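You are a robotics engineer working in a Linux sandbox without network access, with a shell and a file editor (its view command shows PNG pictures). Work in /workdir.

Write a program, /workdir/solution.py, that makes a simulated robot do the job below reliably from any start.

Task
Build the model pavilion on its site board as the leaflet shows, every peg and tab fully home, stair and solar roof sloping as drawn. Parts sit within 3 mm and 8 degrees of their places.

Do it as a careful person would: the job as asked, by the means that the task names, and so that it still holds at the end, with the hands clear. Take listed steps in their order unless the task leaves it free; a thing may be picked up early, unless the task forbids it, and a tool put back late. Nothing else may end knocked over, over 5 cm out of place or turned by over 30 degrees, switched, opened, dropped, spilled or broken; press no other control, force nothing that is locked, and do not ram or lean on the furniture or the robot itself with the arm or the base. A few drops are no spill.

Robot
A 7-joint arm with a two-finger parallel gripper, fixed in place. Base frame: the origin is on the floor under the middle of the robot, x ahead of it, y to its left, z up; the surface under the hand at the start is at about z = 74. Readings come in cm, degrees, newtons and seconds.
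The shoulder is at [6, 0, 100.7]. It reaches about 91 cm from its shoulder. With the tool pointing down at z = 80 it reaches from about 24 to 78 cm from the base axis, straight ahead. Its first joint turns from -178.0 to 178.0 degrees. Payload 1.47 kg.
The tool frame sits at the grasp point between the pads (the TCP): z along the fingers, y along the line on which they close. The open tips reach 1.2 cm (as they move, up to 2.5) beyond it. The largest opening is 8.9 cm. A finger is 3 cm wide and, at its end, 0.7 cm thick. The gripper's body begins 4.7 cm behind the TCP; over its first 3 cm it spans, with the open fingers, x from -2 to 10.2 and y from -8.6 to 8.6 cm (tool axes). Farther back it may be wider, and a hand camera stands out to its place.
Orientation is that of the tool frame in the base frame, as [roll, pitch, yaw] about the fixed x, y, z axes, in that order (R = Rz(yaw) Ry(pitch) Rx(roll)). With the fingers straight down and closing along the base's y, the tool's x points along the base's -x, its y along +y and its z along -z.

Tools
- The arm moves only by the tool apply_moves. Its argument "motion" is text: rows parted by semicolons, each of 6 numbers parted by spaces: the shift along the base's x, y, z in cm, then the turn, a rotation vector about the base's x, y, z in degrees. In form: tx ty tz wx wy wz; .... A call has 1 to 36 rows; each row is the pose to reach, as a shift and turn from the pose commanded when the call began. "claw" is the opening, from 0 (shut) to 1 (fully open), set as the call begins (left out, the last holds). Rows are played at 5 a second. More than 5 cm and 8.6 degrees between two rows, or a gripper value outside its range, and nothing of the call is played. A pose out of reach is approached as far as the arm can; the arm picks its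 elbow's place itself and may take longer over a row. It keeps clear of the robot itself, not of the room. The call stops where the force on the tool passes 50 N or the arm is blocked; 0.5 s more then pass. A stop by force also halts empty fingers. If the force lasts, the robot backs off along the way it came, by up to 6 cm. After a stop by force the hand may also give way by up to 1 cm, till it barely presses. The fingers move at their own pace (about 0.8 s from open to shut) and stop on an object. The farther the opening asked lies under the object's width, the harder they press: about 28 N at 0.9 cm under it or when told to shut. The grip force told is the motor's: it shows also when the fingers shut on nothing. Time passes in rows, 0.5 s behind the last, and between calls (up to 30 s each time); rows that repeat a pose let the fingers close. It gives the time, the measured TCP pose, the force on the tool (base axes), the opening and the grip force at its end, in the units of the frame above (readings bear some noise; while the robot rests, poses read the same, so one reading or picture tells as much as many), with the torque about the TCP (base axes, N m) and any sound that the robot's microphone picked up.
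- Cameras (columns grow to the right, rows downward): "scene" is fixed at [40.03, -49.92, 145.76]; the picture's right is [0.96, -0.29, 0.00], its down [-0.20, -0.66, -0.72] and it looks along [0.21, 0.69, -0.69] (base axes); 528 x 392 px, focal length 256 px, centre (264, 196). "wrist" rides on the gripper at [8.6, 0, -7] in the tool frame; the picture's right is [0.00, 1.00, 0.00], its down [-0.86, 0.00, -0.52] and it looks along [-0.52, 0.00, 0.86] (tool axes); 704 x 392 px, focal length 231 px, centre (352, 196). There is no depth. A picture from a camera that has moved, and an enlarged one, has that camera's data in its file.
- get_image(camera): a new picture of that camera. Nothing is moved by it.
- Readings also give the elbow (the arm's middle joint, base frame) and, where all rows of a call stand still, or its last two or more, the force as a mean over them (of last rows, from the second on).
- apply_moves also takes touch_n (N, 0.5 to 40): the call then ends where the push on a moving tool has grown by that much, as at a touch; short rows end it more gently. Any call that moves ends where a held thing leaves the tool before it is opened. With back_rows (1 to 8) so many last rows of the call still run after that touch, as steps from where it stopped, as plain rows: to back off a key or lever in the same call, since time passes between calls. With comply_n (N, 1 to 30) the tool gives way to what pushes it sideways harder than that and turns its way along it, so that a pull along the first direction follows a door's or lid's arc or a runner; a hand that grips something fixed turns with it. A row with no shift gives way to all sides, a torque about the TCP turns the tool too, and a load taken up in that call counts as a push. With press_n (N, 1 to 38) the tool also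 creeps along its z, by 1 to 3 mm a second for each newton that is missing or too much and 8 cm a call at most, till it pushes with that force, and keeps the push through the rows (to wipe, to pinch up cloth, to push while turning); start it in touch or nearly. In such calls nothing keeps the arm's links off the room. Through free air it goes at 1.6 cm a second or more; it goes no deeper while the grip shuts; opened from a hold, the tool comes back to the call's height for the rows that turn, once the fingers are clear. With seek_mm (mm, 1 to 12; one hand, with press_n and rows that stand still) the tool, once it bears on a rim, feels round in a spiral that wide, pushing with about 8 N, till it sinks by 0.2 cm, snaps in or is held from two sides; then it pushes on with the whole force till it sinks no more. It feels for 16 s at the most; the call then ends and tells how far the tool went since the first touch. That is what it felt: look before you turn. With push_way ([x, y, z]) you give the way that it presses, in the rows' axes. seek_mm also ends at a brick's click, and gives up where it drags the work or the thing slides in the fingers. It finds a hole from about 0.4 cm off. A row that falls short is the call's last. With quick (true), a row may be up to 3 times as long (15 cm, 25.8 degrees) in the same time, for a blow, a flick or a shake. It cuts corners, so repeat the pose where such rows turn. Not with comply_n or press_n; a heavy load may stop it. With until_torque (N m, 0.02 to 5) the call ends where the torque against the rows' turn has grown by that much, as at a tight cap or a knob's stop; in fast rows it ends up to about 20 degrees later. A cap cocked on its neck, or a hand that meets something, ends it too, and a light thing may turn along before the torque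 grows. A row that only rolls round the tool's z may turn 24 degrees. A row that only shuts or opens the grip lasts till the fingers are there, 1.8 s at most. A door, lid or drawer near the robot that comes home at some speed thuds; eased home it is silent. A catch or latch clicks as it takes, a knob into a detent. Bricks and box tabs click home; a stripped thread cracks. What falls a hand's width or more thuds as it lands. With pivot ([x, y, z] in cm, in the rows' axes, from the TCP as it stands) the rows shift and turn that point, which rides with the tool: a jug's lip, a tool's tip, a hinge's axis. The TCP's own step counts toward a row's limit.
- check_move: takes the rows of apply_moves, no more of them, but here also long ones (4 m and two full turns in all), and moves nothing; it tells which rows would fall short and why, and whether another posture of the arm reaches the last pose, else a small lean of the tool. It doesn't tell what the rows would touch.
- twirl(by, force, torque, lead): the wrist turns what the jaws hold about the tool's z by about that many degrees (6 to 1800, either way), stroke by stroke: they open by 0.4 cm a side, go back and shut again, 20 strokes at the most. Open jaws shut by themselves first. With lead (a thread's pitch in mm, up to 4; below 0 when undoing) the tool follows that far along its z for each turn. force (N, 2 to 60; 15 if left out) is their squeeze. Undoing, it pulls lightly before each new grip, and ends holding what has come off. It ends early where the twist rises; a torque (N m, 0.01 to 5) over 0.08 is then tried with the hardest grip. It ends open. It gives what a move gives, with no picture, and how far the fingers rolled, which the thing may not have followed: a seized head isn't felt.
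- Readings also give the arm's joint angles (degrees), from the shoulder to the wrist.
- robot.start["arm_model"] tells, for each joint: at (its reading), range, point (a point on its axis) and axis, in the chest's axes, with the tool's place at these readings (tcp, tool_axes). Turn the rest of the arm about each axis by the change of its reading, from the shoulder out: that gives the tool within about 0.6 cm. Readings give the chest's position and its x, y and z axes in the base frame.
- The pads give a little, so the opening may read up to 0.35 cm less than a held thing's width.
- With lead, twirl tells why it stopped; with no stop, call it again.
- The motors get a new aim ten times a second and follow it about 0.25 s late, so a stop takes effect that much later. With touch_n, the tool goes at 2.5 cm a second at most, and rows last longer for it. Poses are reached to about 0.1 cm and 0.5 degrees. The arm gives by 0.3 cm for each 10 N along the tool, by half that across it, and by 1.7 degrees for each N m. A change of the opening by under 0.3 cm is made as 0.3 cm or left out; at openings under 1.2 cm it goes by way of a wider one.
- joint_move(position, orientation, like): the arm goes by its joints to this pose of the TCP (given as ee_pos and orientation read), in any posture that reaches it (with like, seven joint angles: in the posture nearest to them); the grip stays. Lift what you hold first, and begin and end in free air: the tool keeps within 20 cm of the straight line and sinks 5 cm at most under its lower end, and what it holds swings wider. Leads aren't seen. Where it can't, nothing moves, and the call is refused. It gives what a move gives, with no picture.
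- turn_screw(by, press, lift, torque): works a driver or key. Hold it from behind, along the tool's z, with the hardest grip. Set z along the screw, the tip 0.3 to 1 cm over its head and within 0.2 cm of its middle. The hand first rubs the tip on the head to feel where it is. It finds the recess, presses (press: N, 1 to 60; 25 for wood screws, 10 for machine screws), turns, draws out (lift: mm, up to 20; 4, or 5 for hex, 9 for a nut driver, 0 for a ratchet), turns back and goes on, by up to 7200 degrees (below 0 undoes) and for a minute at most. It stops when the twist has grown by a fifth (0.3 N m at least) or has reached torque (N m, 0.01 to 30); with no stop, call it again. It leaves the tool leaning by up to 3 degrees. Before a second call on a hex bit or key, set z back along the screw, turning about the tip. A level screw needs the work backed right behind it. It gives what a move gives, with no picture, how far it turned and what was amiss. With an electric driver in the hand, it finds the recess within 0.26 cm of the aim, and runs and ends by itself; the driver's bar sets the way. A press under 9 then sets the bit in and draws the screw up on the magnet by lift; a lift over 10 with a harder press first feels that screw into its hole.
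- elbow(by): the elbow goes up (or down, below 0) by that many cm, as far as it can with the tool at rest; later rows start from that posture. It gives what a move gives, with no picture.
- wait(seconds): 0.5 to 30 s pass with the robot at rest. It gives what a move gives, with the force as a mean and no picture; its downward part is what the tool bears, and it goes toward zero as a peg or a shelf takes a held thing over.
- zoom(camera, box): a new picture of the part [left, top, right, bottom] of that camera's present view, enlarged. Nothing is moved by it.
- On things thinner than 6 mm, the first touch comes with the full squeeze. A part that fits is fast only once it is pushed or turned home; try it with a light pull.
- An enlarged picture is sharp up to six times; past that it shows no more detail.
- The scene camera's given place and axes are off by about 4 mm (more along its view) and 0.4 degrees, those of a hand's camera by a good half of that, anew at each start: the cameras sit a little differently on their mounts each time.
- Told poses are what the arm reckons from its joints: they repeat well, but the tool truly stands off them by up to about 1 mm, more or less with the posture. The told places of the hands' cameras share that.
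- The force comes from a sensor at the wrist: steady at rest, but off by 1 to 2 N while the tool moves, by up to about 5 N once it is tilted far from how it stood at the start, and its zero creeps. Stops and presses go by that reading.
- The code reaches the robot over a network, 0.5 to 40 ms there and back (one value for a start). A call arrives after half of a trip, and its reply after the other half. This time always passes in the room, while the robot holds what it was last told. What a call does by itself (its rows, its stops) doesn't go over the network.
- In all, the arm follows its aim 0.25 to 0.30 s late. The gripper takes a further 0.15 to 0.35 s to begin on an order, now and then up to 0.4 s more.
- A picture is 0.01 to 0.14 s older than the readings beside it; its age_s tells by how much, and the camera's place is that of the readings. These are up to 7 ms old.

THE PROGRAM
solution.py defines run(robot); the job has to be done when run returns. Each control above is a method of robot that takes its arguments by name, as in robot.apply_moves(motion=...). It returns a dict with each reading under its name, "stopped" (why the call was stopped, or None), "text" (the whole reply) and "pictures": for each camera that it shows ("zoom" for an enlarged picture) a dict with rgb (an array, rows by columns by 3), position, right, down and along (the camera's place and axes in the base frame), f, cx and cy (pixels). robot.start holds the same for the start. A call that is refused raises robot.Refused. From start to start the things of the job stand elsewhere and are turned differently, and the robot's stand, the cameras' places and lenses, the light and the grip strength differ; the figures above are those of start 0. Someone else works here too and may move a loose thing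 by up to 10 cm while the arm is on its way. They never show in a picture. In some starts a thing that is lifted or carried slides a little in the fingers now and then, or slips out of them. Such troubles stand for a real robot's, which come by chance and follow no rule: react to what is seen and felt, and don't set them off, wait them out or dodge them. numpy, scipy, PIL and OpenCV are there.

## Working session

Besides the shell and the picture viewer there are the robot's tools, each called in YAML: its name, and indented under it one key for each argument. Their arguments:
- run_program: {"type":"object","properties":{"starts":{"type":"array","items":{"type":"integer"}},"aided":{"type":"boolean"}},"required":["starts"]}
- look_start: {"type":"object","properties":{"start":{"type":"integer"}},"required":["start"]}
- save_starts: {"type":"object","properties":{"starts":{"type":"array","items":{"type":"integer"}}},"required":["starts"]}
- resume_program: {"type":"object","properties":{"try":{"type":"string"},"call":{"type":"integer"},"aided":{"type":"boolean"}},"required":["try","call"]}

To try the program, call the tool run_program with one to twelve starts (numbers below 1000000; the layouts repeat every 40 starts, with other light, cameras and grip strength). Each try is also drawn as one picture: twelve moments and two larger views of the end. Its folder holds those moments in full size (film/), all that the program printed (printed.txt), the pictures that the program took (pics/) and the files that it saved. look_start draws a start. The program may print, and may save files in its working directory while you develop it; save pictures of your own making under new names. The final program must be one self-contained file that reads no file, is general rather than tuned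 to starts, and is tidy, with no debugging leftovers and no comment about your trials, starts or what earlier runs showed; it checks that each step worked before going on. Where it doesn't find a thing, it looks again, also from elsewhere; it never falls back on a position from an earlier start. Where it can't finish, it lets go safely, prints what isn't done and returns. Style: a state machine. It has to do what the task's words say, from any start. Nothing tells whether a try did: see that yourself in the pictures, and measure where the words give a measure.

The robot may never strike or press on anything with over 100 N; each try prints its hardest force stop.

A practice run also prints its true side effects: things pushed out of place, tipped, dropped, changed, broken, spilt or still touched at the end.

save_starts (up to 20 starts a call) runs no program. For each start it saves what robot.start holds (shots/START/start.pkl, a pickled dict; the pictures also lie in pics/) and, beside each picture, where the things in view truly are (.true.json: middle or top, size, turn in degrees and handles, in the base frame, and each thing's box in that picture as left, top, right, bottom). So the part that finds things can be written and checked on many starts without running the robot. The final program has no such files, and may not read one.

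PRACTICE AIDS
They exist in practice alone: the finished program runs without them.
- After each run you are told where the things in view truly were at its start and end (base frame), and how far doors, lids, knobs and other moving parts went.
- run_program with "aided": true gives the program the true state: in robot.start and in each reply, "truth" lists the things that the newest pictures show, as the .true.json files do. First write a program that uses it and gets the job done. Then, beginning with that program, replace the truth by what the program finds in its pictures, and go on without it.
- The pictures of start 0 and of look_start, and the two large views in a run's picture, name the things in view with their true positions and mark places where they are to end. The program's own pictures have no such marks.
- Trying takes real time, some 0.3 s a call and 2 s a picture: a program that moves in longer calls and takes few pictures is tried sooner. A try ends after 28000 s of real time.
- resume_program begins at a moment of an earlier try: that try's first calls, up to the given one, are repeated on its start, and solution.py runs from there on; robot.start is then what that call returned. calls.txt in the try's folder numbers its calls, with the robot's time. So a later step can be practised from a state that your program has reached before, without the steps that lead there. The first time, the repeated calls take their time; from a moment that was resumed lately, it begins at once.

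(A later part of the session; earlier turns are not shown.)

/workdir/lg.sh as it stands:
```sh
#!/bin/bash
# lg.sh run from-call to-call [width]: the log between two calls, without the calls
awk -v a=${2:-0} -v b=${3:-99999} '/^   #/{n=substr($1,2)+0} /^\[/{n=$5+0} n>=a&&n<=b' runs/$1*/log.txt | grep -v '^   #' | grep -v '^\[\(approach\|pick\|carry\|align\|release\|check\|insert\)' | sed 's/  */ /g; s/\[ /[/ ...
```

```bash
cd /workdir && ./lg.sh 020_start5 200 700 | grep -v 'track. #[0-9]* .*sup=0.[89]' | grep -v 'confirm.*sup=0.9\|check.*sup=0.9\|^.choose\|lean 0>0\|calls 2 ->'
```

```text
 !! gone[find_parts] #218 column [45.12 41.14 78.06]
 find column: 1.63 [31.02 44.1 75.28] yaw 153 tilt 72 sup 0.88 2.9s
 fit[confirm] #222 column: d=[-0. 0.06 0.01] r=[0.18 0.11 -0.09] sup=0.88 n=298 at [23.9 42.47 74.99] tilt 0.1
 fit[measure_load] #231 column: d=[-0.03 0.07 -0.04] r=[-0.17 0.28 -0.26] sup=0.82 n=252 at [45.21 41.16 81.6] tilt 179.5
 fit[check] #237 column: d=[0.01 0.04 0.03] r=[0.04 -0.33 -0.02] sup=0.82 n=296 at [45.13 41.2 75.82] tilt 0.3
 grasp column G [2.26 0. 4.46] z [-0.71 0. -0.71] w 1.2 costs 1.82 1.32 2.56 play 1.3 1.3 lean 27>45 seat
 fit[confirm] #245 column: d=[-0.01 -0. -0.02] r=[-0.17 -0.24 -0.59] sup=0.89 n=615 at [32.86 43.13 74.57] tilt 72.1
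 !! stop #250 stopped in row 6: the held thing left the tool; the commanded pose is [29.66, 44.79, 80.1]
[recover] step 6 call 250 t=318 real=438
[search] step 6 call 252 t=321 real=439
 !! gone[find_parts] #273 column [53.67 31.61 77.99]
 find column: 1.60 [31.37 43.35 75.12] yaw 156 tilt 76 sup 0.87 0.4s
 grasp column G [-1.77 0. 3.27] z [0.5 0. -0.87] w 1.2 costs 1.23 3.26 1.17 play 1.3 1.3 lean 46>30 seat
 fit[confirm] #281 column: d=[-0.01 -0.01 -0.05] r=[0.34 0.75 -0.14] sup=0.89 n=692 at [33.34 42.53 74.56] tilt 75.7
 fit[measure_load] #290 column: d=[0.04 0.02 -0.12] r=[0. 1.38 -0.11] sup=0.81 n=110 at [53.64 31.77 77.24] tilt 1.6
 fit[measure_load] #293 column: d=[0.02 -0. 0.01] r=[-0.03 -1.14 0.03] sup=0.90 n=123 at [53.69 31.6 77.21] tilt 1.3
 grasp upper floor G [3.32 0. 3.7] z [-0.5 0. -0.87] w 2.6 costs 2.51 1.48 1.46 play 1.3 1.3 lean 30>30 seat
 fit[measure_load] #312 upper floor: d=[-0.11 -0.06 -0.05] r=[0.18 0.12 0.11] sup=0.95 n=646 at [52.33 39.18 81.49] tilt 0.1
 fit[measure_load] #332 yellow end wall: d=[-0.02 0.08 0.03] r=[-0.16 0.4 -0.12] sup=0.94 n=589 at [48.19 43.85 86.51] tilt 179.4
 fit[measure_load] #352 yellow end wall: d=[-0.05 -0.04 0.04] r=[-0.26 0.3 -0.12] sup=0.98 n=538 at [56.67 34.35 86.54] tilt 179.5
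 == seated yellow end wall [-0.06 -0.05 1.3] [-0.06 0.15 0.06] in tool [-0.01 0.07 -1.3] calls 16 -> align
 fit[measure_load] #370 yellow end wall: d=[0.04 -0.01 -0.03] r=[0.01 -0.03 -0.04] sup=0.97 n=537 at [56.64 34.23 86.52] tilt 179.9
 fit[confirm] #380 window screen: d=[0.04 -0.01 -0.01] r=[-0.11 -0.39 -0.05] sup=1.00 n=336 at [60.04 11.89 75.02] tilt 0.5
 fit[measure_load] #389 window screen: d=[-0.02 -0.06 0.04] r=[-0. -0.54 0.18] sup=0.94 n=220 at [55.37 41.79 82.1] tilt 0.8
 fit[confirm] #399 window screen: d=[0.03 -0.02 -0.02] r=[-0.07 -0.42 -0.03] sup=1.00 n=336 at [57.2 9.05 75.02] tilt 0.5
 fit[measure_load] #408 window screen: d=[-0.05 -0.03 0.03] r=[-0.02 -0.64 0.14] sup=0.97 n=213 at [49.45 36.44 82.06] tilt 0.5
 fit[check] #414 window screen: d=[0.02 -0. -0.03] r=[-0.12 0.08 0.01] sup=1.00 n=347 at [49.5 36.38 80.79] tilt 0.1
 grasp roof G [-2.57 0. 3.32] z [0.26 0. -0.97] w 4.6 costs 2.85 1.11 0.61 play 1.3 1.3 lean 15>15 seat
 fit[measure_load] #427 roof: d=[-0.05 -0.05 -0.] r=[0.45 -0.22 0.12] sup=0.93 n=541 at [52.45 39.16 86.53] tilt 0.5
 fit[track] #427 site board: d=[0.06 -0.03 0.07] r=[0. -0.08 -0.24] sup=0.75 n=263 at [52.44 39.02 75.89] tilt 0.4
 fit[track] #427 upper floor: d=[0. 0. 0.] r=[0. 0. 0.] sup=0.00 n=0 at [52.51 39.02 80.28] tilt 0.1
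[set_aside] step 12 call 427 t=586 real=784
 fit[measure_load] #431 roof: d=[0.07 0.1 0.] r=[-0.08 -2.33 -0.09] sup=0.90 n=541 at [3.78 65.94 75.3] tilt 2.0
 fit[measure_load] #434 roof: d=[-0.02 0. 0.03] r=[-0.03 -0.01 0.02] sup=0.90 n=545 at [3.7 65.91 75.31] tilt 0.3
[lay_down] step 12 call 434 t=596 real=796
[search] step 12 call 440 t=603 real=803
 fit[measure_load] #476 roof: d=[0.08 -0.04 -0.04] r=[-0.09 -0.01 -0.16] sup=0.93 n=728 at [52.49 39.19 86.56] tilt 0.5
 fit[track] #476 site board: d=[-0.01 0.03 -0.05] r=[0.05 -0.05 -0.03] sup=0.79 n=318 at [52.38 39.07 75.78] tilt 0.2
 grasp dome G [-0.25 0. 2.86] z [0.5 0. -0.87] w 4.6 costs 2.69 1.07 1.55 play 1.3 1.3 lean 30>30 seat
 fit[measure_load] #495 dome: d=[-0.07 0. 0.12] r=[0.43 0.67 0.2] sup=0.94 n=183 at [51.11 40.58 88.17] tilt 1.0
 grasp solar roof G [0. 0. 2.85] z [0. 0. -1.] w 3.6 costs 1.30 0.03 0.32 play 1.3 1.3 lean 0>1 seat
 fit[confirm] #505 solar roof: d=[-0.23 0.68 0.02] r=[1.68 3.09 0.44] sup=0.38 n=627 at [73.46 -1.96 74.68] tilt 3.8
 fit[confirm] #505 solar roof: d=[-0.01 -0.09 -0.06] r=[0.18 0.47 0.19] sup=0.63 n=671 at [73.68 -2.74 74.59] tilt 0.8
 fit[confirm] #505 solar roof: d=[-0.15 0.64 0.06] r=[-0.92 -1.3 0.84] sup=0.33 n=662 at [73.54 -2.01 74.72] tilt 1.3
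 fit[measure_load] #514 solar roof: d=[0.02 0.07 -0.04] r=[-0.21 -0.73 -0.11] sup=0.85 n=571 at [54.87 36.58 87.19] tilt 0.6
 grasp lantern G [-0.52 0. 2.74] z [0.26 0. -0.97] w 1.5 costs 1.32 0.26 0.52 play 1.3 1.3 lean 15>16 seat
 fit[measure_load] #533 lantern: d=[0.06 -0.01 0.02] r=[0.01 0.47 -0.] sup=0.89 n=211 at [51.17 40.6 90.7] tilt 1.1
 fit[track] #539 dome: d=[-0.02 -0.04 -0.01] r=[0.01 0. 0.03] sup=1.00 n=134 at [51.11 40.5 86.79] tilt 0.4
 fit[check] #539 lantern: d=[-0.01 0. 0.09] r=[-0.35 0.62 0.06] sup=0.89 n=252 at [51.09 40.49 89.33] tilt 0.4
 grasp stair G [1.62 1.75 5.63] z [-0.26 0. -0.97] w 2.1 costs 2.18 0.31 0.94 play 1.3 1.3 lean 15>15 seat
 fit[measure_load] #552 stair: d=[0. -0. 0.] r=[0. 0. 0.] sup=0.00 n=0 at [59.26 33.22 77.13] tilt 0.3
 fit[measure_load] #552 stair: d=[0. -0. 0.] r=[0. 0. 0.] sup=0.00 n=0 at [59.26 33.22 77.13] tilt 0.3
 fit[track] #552 site board: d=[0.01 -0.01 0.01] r=[-0.01 -0.01 -0.] sup=0.79 n=39 at [52.37 39.04 75.78] tilt 0.2
 == seated stair [-0.05 -0.07 0.31] [-0.11 -0.03 -0.17] in tool [0.06 -0.09 -0.31] calls 11 -> release
 fit[measure_load] #580 pointed tree: d=[-0.09 -0.07 0.01] r=[0.08 0.34 -0.09] sup=0.94 n=297 at [56.09 24.32 77.01] tilt 0.3
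 grasp round tree G [0.42 0. 4.71] z [-0.26 0. -0.97] w 3.0 costs 1.21 0.27 0.51 play 1.3 1.3 lean 15>15 seat
 fit[confirm] #590 round tree: d=[-0.11 -0.02 0.] r=[-0.36 0.72 0.22] sup=0.85 n=236 at [55.79 54.99 74.56] tilt 0.8
 fit[measure_load] #599 round tree: d=[-0.01 -0.01 0.04] r=[-0.25 0.67 -0.08] sup=0.86 n=165 at [42.07 37.98 77.08] tilt 0.9
 == seated round tree [-0.03 -0.08 1.36] [-0.26 -0.16 -0.] in tool [0.26 0.02 -1.34] calls 16 -> align
 fit[measure_load] #617 round tree: d=[-0.06 0.03 -0.08] r=[-1.58 -10.73 -0.71] sup=0.82 n=163 at [41.78 37.17 77.27] tilt 10.8
 fit[measure_load] #620 round tree: d=[-0.02 0.02 0.01] r=[-0.34 0.34 -0.16] sup=0.94 n=193 at [42.1 37.82 77.11] tilt 0.5
 fit[check] #626 round tree: d=[-0.01 -0.01 0.01] r=[0.19 0.01 -0.39] sup=0.71 n=233 at [42.04 37.84 75.8] tilt 0.3
[search] step 18 call 626 t=900 real=1200
 verify[review] #647 round tree sup 0.73 off [0.04 0.55]
 grasp round tree G [0.42 0. 4.71] z [-0.26 0. -0.97] w 3.0 costs 1.21 0.26 0.35 play 1.3 1.3 lean 15>15 seat
 fit[measure_load] #660 round tree: d=[-0.02 -0. 0.04] r=[-0.03 -0.14 0.03] sup=0.91 n=166 at [49.41 29.64 77.12] tilt 0.1
 fit[check] #666 round tree: d=[0. -0.02 0.] r=[0.04 -0.1 0.41] sup=0.82 n=234 at [49.43 29.69 75.82] tilt 0.1
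[inspect] step None call 666 t=950 real=1255
[finish] step None call 687 t=964 real=1273
```

```bash
cd /workdir && ls && wc -l src/* && cat src/0_head.py src/a_geo.py src/b_kit.py
```

```text
cl.sh
dev.py
exp
lg.sh
mk.sh
mont.py
old
pics
runs
shots
solution.py
src
start0
tmp
   19 src/0_head.py
  204 src/a_geo.py
  187 src/b_kit.py
  159 src/c_arm.py
  296 src/d_see.py
  242 src/e_find.py
  237 src/f_plan.py
  173 src/g_scene.py
  418 src/h_build.py
 1935 total
"""Builds the model pavilion of the leaflet on its site board.

Every part is a solid model that is found by its colour and measured by fitting its edges in pictures
of the hand's camera. A state machine then takes the parts in the leaflet's order: look, plan a grasp
that also suits the seat, pick, measure the part in the fingers, measure the seat, insert by touch,
let go and check. Lengths are in cm, angles in degrees unless said otherwise.
"""
import itertools
from collections import Counter
from dataclasses import dataclass
from functools import cached_property, lru_cache

import cv2
import numpy as np
from scipy.ndimage import gaussian_filter1d, maximum_filter1d
from scipy.optimize import least_squares
from scipy.spatial import ConvexHull
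from scipy.spatial.transform import Rotation

# ---------------------------------------------------------------- poses
X, Y, Z = np.eye(3)


def unit(v):
    return np.asarray(v, float) / max(np.linalg.norm(v), 1e-12)


def turn(axis, degrees):
    return Rotation.from_rotvec(unit(axis) * np.radians(degrees)).as_matrix()


def pose(p=(0, 0, 0), R=None):
    T = np.eye(4)
    T[:3, 3] = p
    if R is not None:
        T[:3, :3] = R
    return T


def level(x, y, z, yaw=0.0):
    return pose((x, y, z), turn(Z, yaw))


def inv(T):
    return pose(-T[:3, :3].T @ T[:3, 3], T[:3, :3].T)


def apply(T, points):
    return np.asarray(points, float) @ T[:3, :3].T + T[:3, 3]


def shifted(T, by):
    return pose(T[:3, 3] + by, T[:3, :3])


def rotvec(R):
    return Rotation.from_matrix(R).as_rotvec()


def nudged(T, d):
    """T shifted by d[:3] and turned about its own origin by d[3:] (radians), in the outer axes."""
    return pose(T[:3, 3] + d[:3], Rotation.from_rotvec(d[3:]).as_matrix() @ T[:3, :3])


def offset(T, T0):
    """The nudge that takes T0 to T."""
    return np.r_[T[:3, 3] - T0[:3, 3], rotvec(T[:3, :3] @ T0[:3, :3].T)]


def swung(a, b):
    """The least turn that takes the direction a to b."""
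    axis = np.cross(a, b)
    return turn(axis if np.linalg.norm(axis) > 1e-9 else X, angle_between(a, b))


def angle_between(a, b):
    return np.degrees(np.arctan2(np.linalg.norm(np.cross(a, b)), np.dot(a, b)))


def yaw_of(T):
    return np.degrees(np.arctan2(T[1, 0] - T[0, 1], T[0, 0] + T[1, 1]))


def tilt_of(T):
    return np.degrees(np.arccos(np.clip(T[2, 2], -1, 1)))


def wrap(degrees, period=360.0):
    return (degrees + period / 2) % period - period / 2


# ---------------------------------------------------------------- shapes
def box(x, y, z):
    """Corners of a box; each argument is a width about zero or a (from, to) pair."""
    spans = [(-s / 2, s / 2) if np.isscalar(s) else s for s in (x, y, z)]
    return np.array(list(itertools.product(*spans)), float)


def bevelled(x, y, z, bevel):
    corners = box(x, y, z)
    inward = np.sign(corners.mean(0) - corners) * bevel
    return np.vstack([corners + inward * (1 - axis) for axis in np.eye(3)])


def circle(r, z, x=0.0, y=0.0, n=32):
    a = np.arange(n) * 2 * np.pi / n
    r = r * (1 + np.pi ** 2 / (3 * n * n))
    return np.c_[x + r * np.cos(a), y + r * np.sin(a), np.full(n, float(z))]


def lathe(profile, x=0.0, y=0.0):
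    return np.vstack([circle(r, z, x, y) for r, z in profile])


def rectangle(w, h, z, x=0.0, y=0.0):
    return np.array([[-w, -h, 0], [w, -h, 0], [w, h, 0], [-w, h, 0]]) / 2 + [x, y, z]


def upright_patch(w, z0, z1, y):
    return np.array([[-w / 2, y, z0], [w / 2, y, z0], [w / 2, y, z1], [-w / 2, y, z1]])


def along_edge(a, b, spacing):
    n = max(1, int(np.linalg.norm(b - a) / spacing))
    return a + np.outer((np.arange(n) + 0.5) / n, b - a)


class Solid:
    """A convex body of one colour."""

    def __init__(self, colour, points):
        self.hull = ConvexHull(points)
        self.colour = colour
        self.points = self.hull.points[self.hull.vertices]
        self.planes = np.unique(self.hull.equations.round(5), axis=0)

    def edges(self):
        """Both ends and both face normals of each edge."""
        normals = self.hull.equations[:, :3]
        for face, neighbours in enumerate(self.hull.neighbors):
            for corner, other in enumerate(neighbours):
                if other > face and normals[face] @ normals[other] < 0.99999:
                    a, b = self.hull.points[np.delete(self.hull.simplices[face], corner)]
                    yield a, b, normals[face], normals[other]

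    def depth(self, points):
        return -(points @ self.planes[:, :3].T + self.planes[:, 3]).max(1)

    def hides(self, points, eye, grow):
        """Which of the points the body, grown by that much, hides from the eye."""
        start = points @ self.planes[:, :3].T + self.planes[:, 3] - grow
        rate = (eye - points) @ self.planes[:, :3].T
        cross = -start / np.where(np.abs(rate) < 1e-9, 1e-9, rate)
        enter = np.where(rate <= -1e-9, cross, 0).max(1)
        leave = np.where(rate > -1e-9, cross, 1).min(1)
        return np.maximum(enter, 0) < np.minimum(leave, 1)


class Shape:
    """Convex solids with marks on them: (colour, outline, normal) of holes and painted patches."""

    def __init__(self, solids, marks=(), spacing=0.15):
        self.solids = [Solid(colour, points) for colour, points in solids]
        self.marks = list(marks)
        self.points = np.vstack([s.points for s in self.solids])
        self.middle = (self.points.min(0) + self.points.max(0)) / 2
        self.radius = np.linalg.norm(self.points - self.middle, axis=1).max()
        self.blocks = np.array([(s.points.min(0), s.points.max(0)) for s in self.solids])
        self.palette = list(dict.fromkeys([s.colour for s in self.solids] + [m[0] for m in self.marks]))
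        self.marks_on = {s: [m for m in self.marks if s is max(self.solids, key=lambda o: o.depth(m[1]).mean())]
                         for s in self.solids}
        self.spacing = spacing

    @cached_property
    def samples(self):
        """Points along all edges; the rows hold the point, its edge as a vector and the two face normals."""
        rows = []
        for solid in self.solids:
            own = np.array([(p, b - a, n1, n2) for a, b, n1, n2 in solid.edges() for p in along_edge(a, b, self.spacing)])
            for other in self.solids:
                if other is not solid:
                    own = own[other.depth(own[:, 0]) < -0.005]
            rows += list(own)
        for _, outline, normal in self.marks:
            for a, b in zip(outline, np.roll(outline, -1, 0)):
                rows += [(p, b - a, normal, normal) for p in along_edge(a, b, min(self.spacing, 0.2))]
        return np.array(rows)

    @cached_property
    def cloud(self):
        """The corners and a thinned set of points along the edges."""
        points = np.vstack([self.points, self.samples[:, 0]])
        return points[np.unique((points / 0.3).round(), axis=0, return_index=True)[1]]

    def hides(self, points, eye, grow):
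        rays = (points - eye) / np.linalg.norm(points - eye, axis=1)[:, None]
        near = np.linalg.norm(np.cross(rays, self.middle - eye), axis=1) < self.radius + 0.1
        hidden = np.zeros(len(points), bool)
        for solid in self.solids if near.any() else ():
            hidden[near] |= solid.hides(points[near], eye, grow)
        return hidden

    def outline(self, eye):
        """The samples that show as edges from the eye: silhouettes, sharp creases and marks."""
        s = self.samples
        view = eye - s[:, 0]
        view /= np.linalg.norm(view, axis=1)[:, None]
        facing = np.einsum('ni,nki->nk', view, s[:, 2:])
        bend = (s[:, 2] * s[:, 3]).sum(1)
        sharp = (bend < 0.75) | (bend > 0.999999)
        s = s[(facing[:, 0] * facing[:, 1] < 0) | (sharp & (facing.min(1) > 0.12))]
        return s[~self.hides(s[:, 0], eye, -0.01)]

    def footings(self):
        """For each face of the hull: the way that points down when the shape lies on it, and its tipping angle."""
        volumes = [s.hull.volume for s in self.solids]
        centre = np.average([s.points.mean(0) for s in self.solids], 0, volumes)
        for plane in np.unique(ConvexHull(self.points).equations.round(4), axis=0):
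            face = self.points[np.abs(self.points @ plane[:3] + plane[3]) < 0.004]
            across = np.linalg.svd(plane[None, :3])[2][1:]
            flat = cv2.convexHull(((face - centre) @ across.T).astype(np.float32))
            margin = cv2.pointPolygonTest(flat, (0.0, 0.0), True)
            yield unit(plane[:3]), np.degrees(np.arctan2(margin, -(centre @ plane[:3] + plane[3])))

# ---------------------------------------------------------------- the kit
PEG = 0.55      # length of pegs and tabs
LEAD = 0.12     # their chamfer
STOREY = 4.4
SLAB = 0.6
RACK_TOP = 1.0
BOARD_TOP = 1.8
COLUMNS = [(x, y) for y in (4.0, -4.0) for x in (-6.4, 6.4)]
WALLS = [(1.8, 4.0), (-1.8, -4.0)]
TREES = [(13.5, -7.0), (-6.0, -8.5), (5.0, -8.5)]
STAIR = (8.95, 1.2)
DOME_X, SOLAR_X, RING_TOP, DOME_TOP = -2.0, 3.5, 1.8, 2.45


def peg(r=0.35, z=0.0, way=-1, length=PEG):
    return lathe([(r, z), (r, z + way * (length - LEAD)), (r - LEAD, z + way * length)])


def tab(w, h, z=0.0, way=-1):
    return np.vstack([rectangle(w, h, z), rectangle(w, h, z + way * (PEG - LEAD)),
                      rectangle(w - 2 * LEAD, h - 2 * LEAD, z + way * PEG)])


def hole(x, y, z=0.0):
    return 'hole', circle(0.39, z, x, y, 14), Z


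def slot(w, h, x, y, z=0.0):
    return 'hole', rectangle(w + 0.09, h + 0.09, z, x, y), Z


def doors(z):
    return [('dark', upright_patch(1.24, z + 0.1, z + 2.86, side * 1.32), side * Y) for side in (1, -1)]


def solar_shape():
    slope = 0.8 / 3.6
    wedge = box(2.4, 3.6, (0, 1))
    wedge[:, 2] *= 1.3 + slope * wedge[:, 1]
    cells = [rectangle(2.12, 0.98, 1.335, 0, y) for y in (-1.09, 0, 1.09)]
    marks = [('blue', cell + np.outer(slope * cell[:, 1], Z), unit([0, -slope, 1])) for cell in cells]
    return Shape([('white', wedge), ('white', tab(1.0, 2.0))], marks, 0.1)


def end_wall_shape():
    window = circle(1.1, 0, n=24)[:, [2, 0, 1]] + [0, 0, STOREY / 2]
    solids = [box(0.6, 5.6, (0, STOREY)), tab(0.6, 2.8), tab(0.6, 2.8, STOREY, 1)]
    return Shape([('yellow', s) for s in solids], [('hole', window + side * 0.3 * X, side * X) for side in (1, -1)], 0.1)


def board_shape():
    paving = [(-10.19, -6.19), (0.3, -6.19), (0.3, -10.69), (2.7, -10.69), (2.7, -6.19), (10.19, -6.19),
              (10.19, 6.19), (-10.19, 6.19)]
    marks = [('cream', np.c_[paving, np.zeros(8)], Z), slot(1.6, 1.6, 0, 0), slot(1.0, 2.8, *STAIR)]
    marks += [hole(*p) for p in COLUMNS + TREES] + [slot(2.8, 0.6, *p) for p in WALLS]
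    return Shape([('green', box((-10.49, 15.49), (-10.69, 7.69), (-0.6, 0))),
                  ('brown', box((-10.9, 15.9), (-11.1, 8.1), (-BOARD_TOP, -0.6)))], marks, 0.4)


def floor_shape():
    marks = [hole(*p, SLAB) for p in COLUMNS] + doors(SLAB)
    marks += [slot(0.6, 2.8, x, 0, SLAB) for x in (6.4, -6.4)] + [slot(4.0, 0.6, 0, y, SLAB) for y in (4, -4)]
    return Shape([('white', box(15.6, 10.4, (0, SLAB))), ('grey', bevelled(2.6, 2.6, (0.5, 4.98), 0.08))], marks, 0.25)


def roof_shape():
    ring = lathe([(2.3, SLAB), (2.3, RING_TOP - 0.06), (2.24, RING_TOP)], DOME_X)
    marks = [('grey', circle(1.74, RING_TOP, DOME_X), Z), slot(1.0, 2.0, SOLAR_X, 0, SLAB)]
    marks += [slot(0.6, 2.8, x, 0, SLAB) for x in (6.4, -6.4)]
    return Shape([('grey', box(15.6, 10.4, (0, SLAB))), ('white', ring)], marks, 0.25)


def rack_shape(marks):
    return Shape([('dark', box(21, 16, (-RACK_TOP, 0)))], marks, 0.4)


def tree_shape(crown):
    return Shape([('green', lathe(crown)), ('brown', lathe([(0.6, 0), (0.6, crown[0][1])])), ('brown', peg())],
                 spacing=0.1)


@dataclass(eq=False)
class Kind:
    """A kind of thing. Its frame is that of the finished model, at the face that it sits on.

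    turns: how many turns about z leave it the same (0: round); flips: whether it is the same upside down.
    grips: an axis, a box whose two faces across that axis suit the pads, and how much less that grip is liked.
    """
    name: str
    shape: Shape
    colour: str
    turns: int = 1
    grips: tuple = ()
    flips: bool = False

    @cached_property
    def symmetries(self):
        """The poses in its own frame that leave it the same; for a round thing, one in every 15 degrees."""
        n = self.turns or 24
        turns = [level(0, 0, 0, 360 * i / n) for i in range(n)]
        return turns + [T @ pose((0, 0, STOREY), turn(X, 180)) for T in turns if self.flips]

    @cached_property
    def rests(self):
        """The unlike ways in which it can lie on a flat top, upright first: the rotation and the tipping angle."""
        found = []
        for down, tipping in sorted(self.shape.footings(), key=lambda f: (f[0][2] > -0.999, -f[1])):
            if not self.turns:
                down = np.array([np.hypot(*down[:2]), 0, down[2]])
            alike = [S[:3, :3] @ down for S in self.symmetries]
            if tipping > 3 and all(angle_between(a, known) > 12 for a in alike for known, _ in found):
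                found.append((down, tipping))
        return [(swung(down, -Z), tipping) for down, tipping in found]

    def resting(self, R, x, y, ground):
        """Its pose when it rests on the ground with that rotation and its middle over x, y."""
        middle = R @ self.shape.middle
        return pose((x - middle[0], y - middle[1], ground - (self.shape.points @ R[2]).min()), R)


def aligned(kind, T, to):
    """Of the poses that are the same as T for this kind, the one nearest to the other pose."""
    T = max((T @ S for S in kind.symmetries), key=lambda P: np.trace(P[:3, :3].T @ to[:3, :3]))
    return T if kind.turns else pose(T[:3, 3], swung(to[:3, 2], T[:3, 2]) @ to[:3, :3])


def apart(kind, T, other):
    """How far two poses of a kind differ: its middle in cm and its turn in degrees."""
    T = aligned(kind, T, other)
    return (np.linalg.norm(apply(T, kind.shape.middle) - apply(other, kind.shape.middle)),
            np.degrees(np.linalg.norm(offset(T, other)[3:])))


CORE = Kind('lift core', Shape([('grey', bevelled(2.6, 2.6, (0, 4.38), 0.08)), ('grey', tab(1.6, 1.6))], doors(0), 0.1),
            'grey', 2, [(0, box(2.6, 2.4, (0.2, 4.3)), 0), (1, box(2.4, 2.6, (0.2, 4.3)), 0), (2, box(1.3, 1.3, (-PEG, 4.38)), 1)])
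WALL = Kind('orange wall', Shape([('orange', bevelled(4.81, 0.6, (0, 4.37), 0.05)), ('orange', tab(2.8, 0.6))], (), 0.1),
            'orange', 2, [(1, box(4.6, 0.6, (0.1, 4.3)), 0.8), (0, box(4.8, 0.5, (0.1, 4.3)), 0),
                          (2, box(2.5, 0.4, (-PEG, 4.37)), 1)])
COLUMN = Kind('column', Shape([('pale', lathe([(0.6, 0), (0.6, STOREY)])), ('white', peg()),
                               ('white', peg(z=STOREY, way=1))], spacing=0.1),
              'white', 0, [(1, box(0, 1.2, (0, STOREY)), 0), (2, box(0.3, 0.3, (-PEG, STOREY + PEG)), 1)], True)
FLOOR = Kind('upper floor', floor_shape(), 'white', 2, [(0, box(2.6, 2.4, (1, 4.9)), 0), (1, box(2.4, 2.6, (1, 4.9)), 0)])
END_WALL = Kind('yellow end wall', end_wall_shape(), 'yellow', 2,
                [(0, box(0.6, 5.4, (0, STOREY)), 0.8), (1, box(0.6, 5.6, (0, STOREY)), 0),
                 (2, box(0.4, 2.5, (-PEG, STOREY + PEG)), 1)], True)
SCREEN = Kind('window screen', Shape([('teal', box(9.0, 0.6, (0, 4.32))), ('teal', tab(4.0, 0.6))], (), 0.12), 'teal', 2,
              [(1, box(8.8, 0.6, (0.2, 4.3)), 0), (2, box(3.7, 0.6, (-PEG, 4.32)), 0.4)]
              + [(2, box(end, 0.6, (0, 4.32)), 0.4) for end in ((3.6, 4.5), (-4.5, -3.6))])
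ROOF = Kind('roof', roof_shape(), 'grey', 1, [(0, box(4.6, 0, (SLAB, RING_TOP)) + DOME_X * X, 0),
                                              (1, box(0, 4.6, (SLAB, RING_TOP)) + DOME_X * X, 0.4)])
SOLAR = Kind('solar roof', solar_shape(), 'blue', 1, [(0, box(2.4, 3.4, (0, 1.2)), 0), (1, box(2.2, 3.6, (0, 0.9)), 0.2)])
DOME = Kind('dome', Shape([('blue', lathe([(2.3, 0), (2.3, 0.85), (2.06, 1.43), (1.48, 2.12), (0.39, DOME_TOP)])),
                           ('blue', peg(1.7, length=0.64))], [hole(0, 0, DOME_TOP + 0.01)]),
            'blue', 0, [(1, box(0, 4.6, (0, 0.85)), 0)])
LANTERN = Kind('lantern', Shape([('gold', lathe([(0.65, 0), (0.65, 1.2)])), ('gold', lathe([(0.75, 1.2), (0.1, 1.9)])),
                                 ('gold', peg())], spacing=0.06), 'gold', 0, [(1, box(0, 1.5, (0.3, 1.3)), 0)])
TREADS = [box(1.78, (-2.8 + 0.7 * i, 2.8), (0.624 * i, 0.624 * (i + 1))) for i in range(8)]
STAIRS = Kind('stair', Shape([('red', s) for s in TREADS + [tab(1.0, 2.8)]], spacing=0.1), 'red', 1,
              [(1, TREADS[i], 0.15 * abs(i - 5)) for i in (4, 5, 6, 7)] + [(0, box(1.78, (0.7, 2.7), (0.2, 3.7)), 0.2)])
ROUND_TREE = Kind('round tree', tree_shape([(1.18, 2.0), (1.48, 2.75), (1.5, 3.68), (1.1, 4.62), (0.05, 5.0)]),
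                  'green', 0, [(1, box(0, 3.0, (2.6, 3.7)), 0)])
POINTED_TREE = Kind('pointed tree', tree_shape([(1.2, 1.58), (1.2, 2.52), (0.82, 4.09), (0.1, 6.4)]),
                    'green', 0, [(1, box(0, 2.4, (1.5, 2.6)), 0)])
BOARD = Kind('site board', board_shape(), 'green')
LEAFLET = Kind('leaflet', Shape([('paper', np.vstack([box(42, (0, 18), (0, 0.05)), box(42, (11.8, 11.9), (27.1, 27.2))]))],
                                spacing=1.0), 'paper')
RACK_A = Kind('rack of walls and columns',
              rack_shape([hole(x, 5.2) for x in (-7.6, -2.75, 2.15)] + [slot(1.6, 1.6, 7.0, 5.1)]), 'dark')
RACK_B = Kind('rack of screens and end walls',
              rack_shape([slot(1.0, 2.8, 1.5, 3.5), slot(1.0, 2.0, 7.0, 3.5), hole(6.0, -4.5)]), 'dark')
RACKED = {RACK_A: [(WALL, -6.5, 0.0), (WALL, 0.7, 0.0)] + [(COLUMN, x, -5.5) for x in (-7.5, -2.5, 2.5, 7.5)],
          RACK_B: [(END_WALL, -7.9, 3.5), (END_WALL, -3.4, 3.5), (SCREEN, -4.5, -2.2), (SCREEN, -4.5, -6.2)]}
FLOOR_Z, ROOF_Z = STOREY, 2 * STOREY + SLAB
LEAFLET_STEPS = (       # each part, what it sits on, and its place in the board's frame
    [(CORE, BOARD, level(0, 0, 0))]
    + [(WALL, BOARD, level(x, y, 0)) for x, y in WALLS]
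    + [(COLUMN, BOARD, level(x, y, 0)) for x, y in COLUMNS]
    + [(FLOOR, BOARD, level(0, 0, FLOOR_Z))]
    + [(END_WALL, FLOOR, level(x, 0, FLOOR_Z + SLAB)) for x in (-6.4, 6.4)]
    + [(SCREEN, FLOOR, level(0, y, FLOOR_Z + SLAB)) for y in (4, -4)]
    + [(ROOF, FLOOR, level(0, 0, ROOF_Z)),
       (DOME, ROOF, level(DOME_X, 0, ROOF_Z + RING_TOP)),
       (SOLAR, ROOF, level(SOLAR_X, 0, ROOF_Z + SLAB)),
       (LANTERN, DOME, level(DOME_X, 0, ROOF_Z + RING_TOP + DOME_TOP)),
       (STAIRS, BOARD, level(*STAIR, 0))]
    + [(kind, BOARD, level(x, y, 0)) for kind, (x, y) in zip((POINTED_TREE, ROUND_TREE, ROUND_TREE), TREES)])
```

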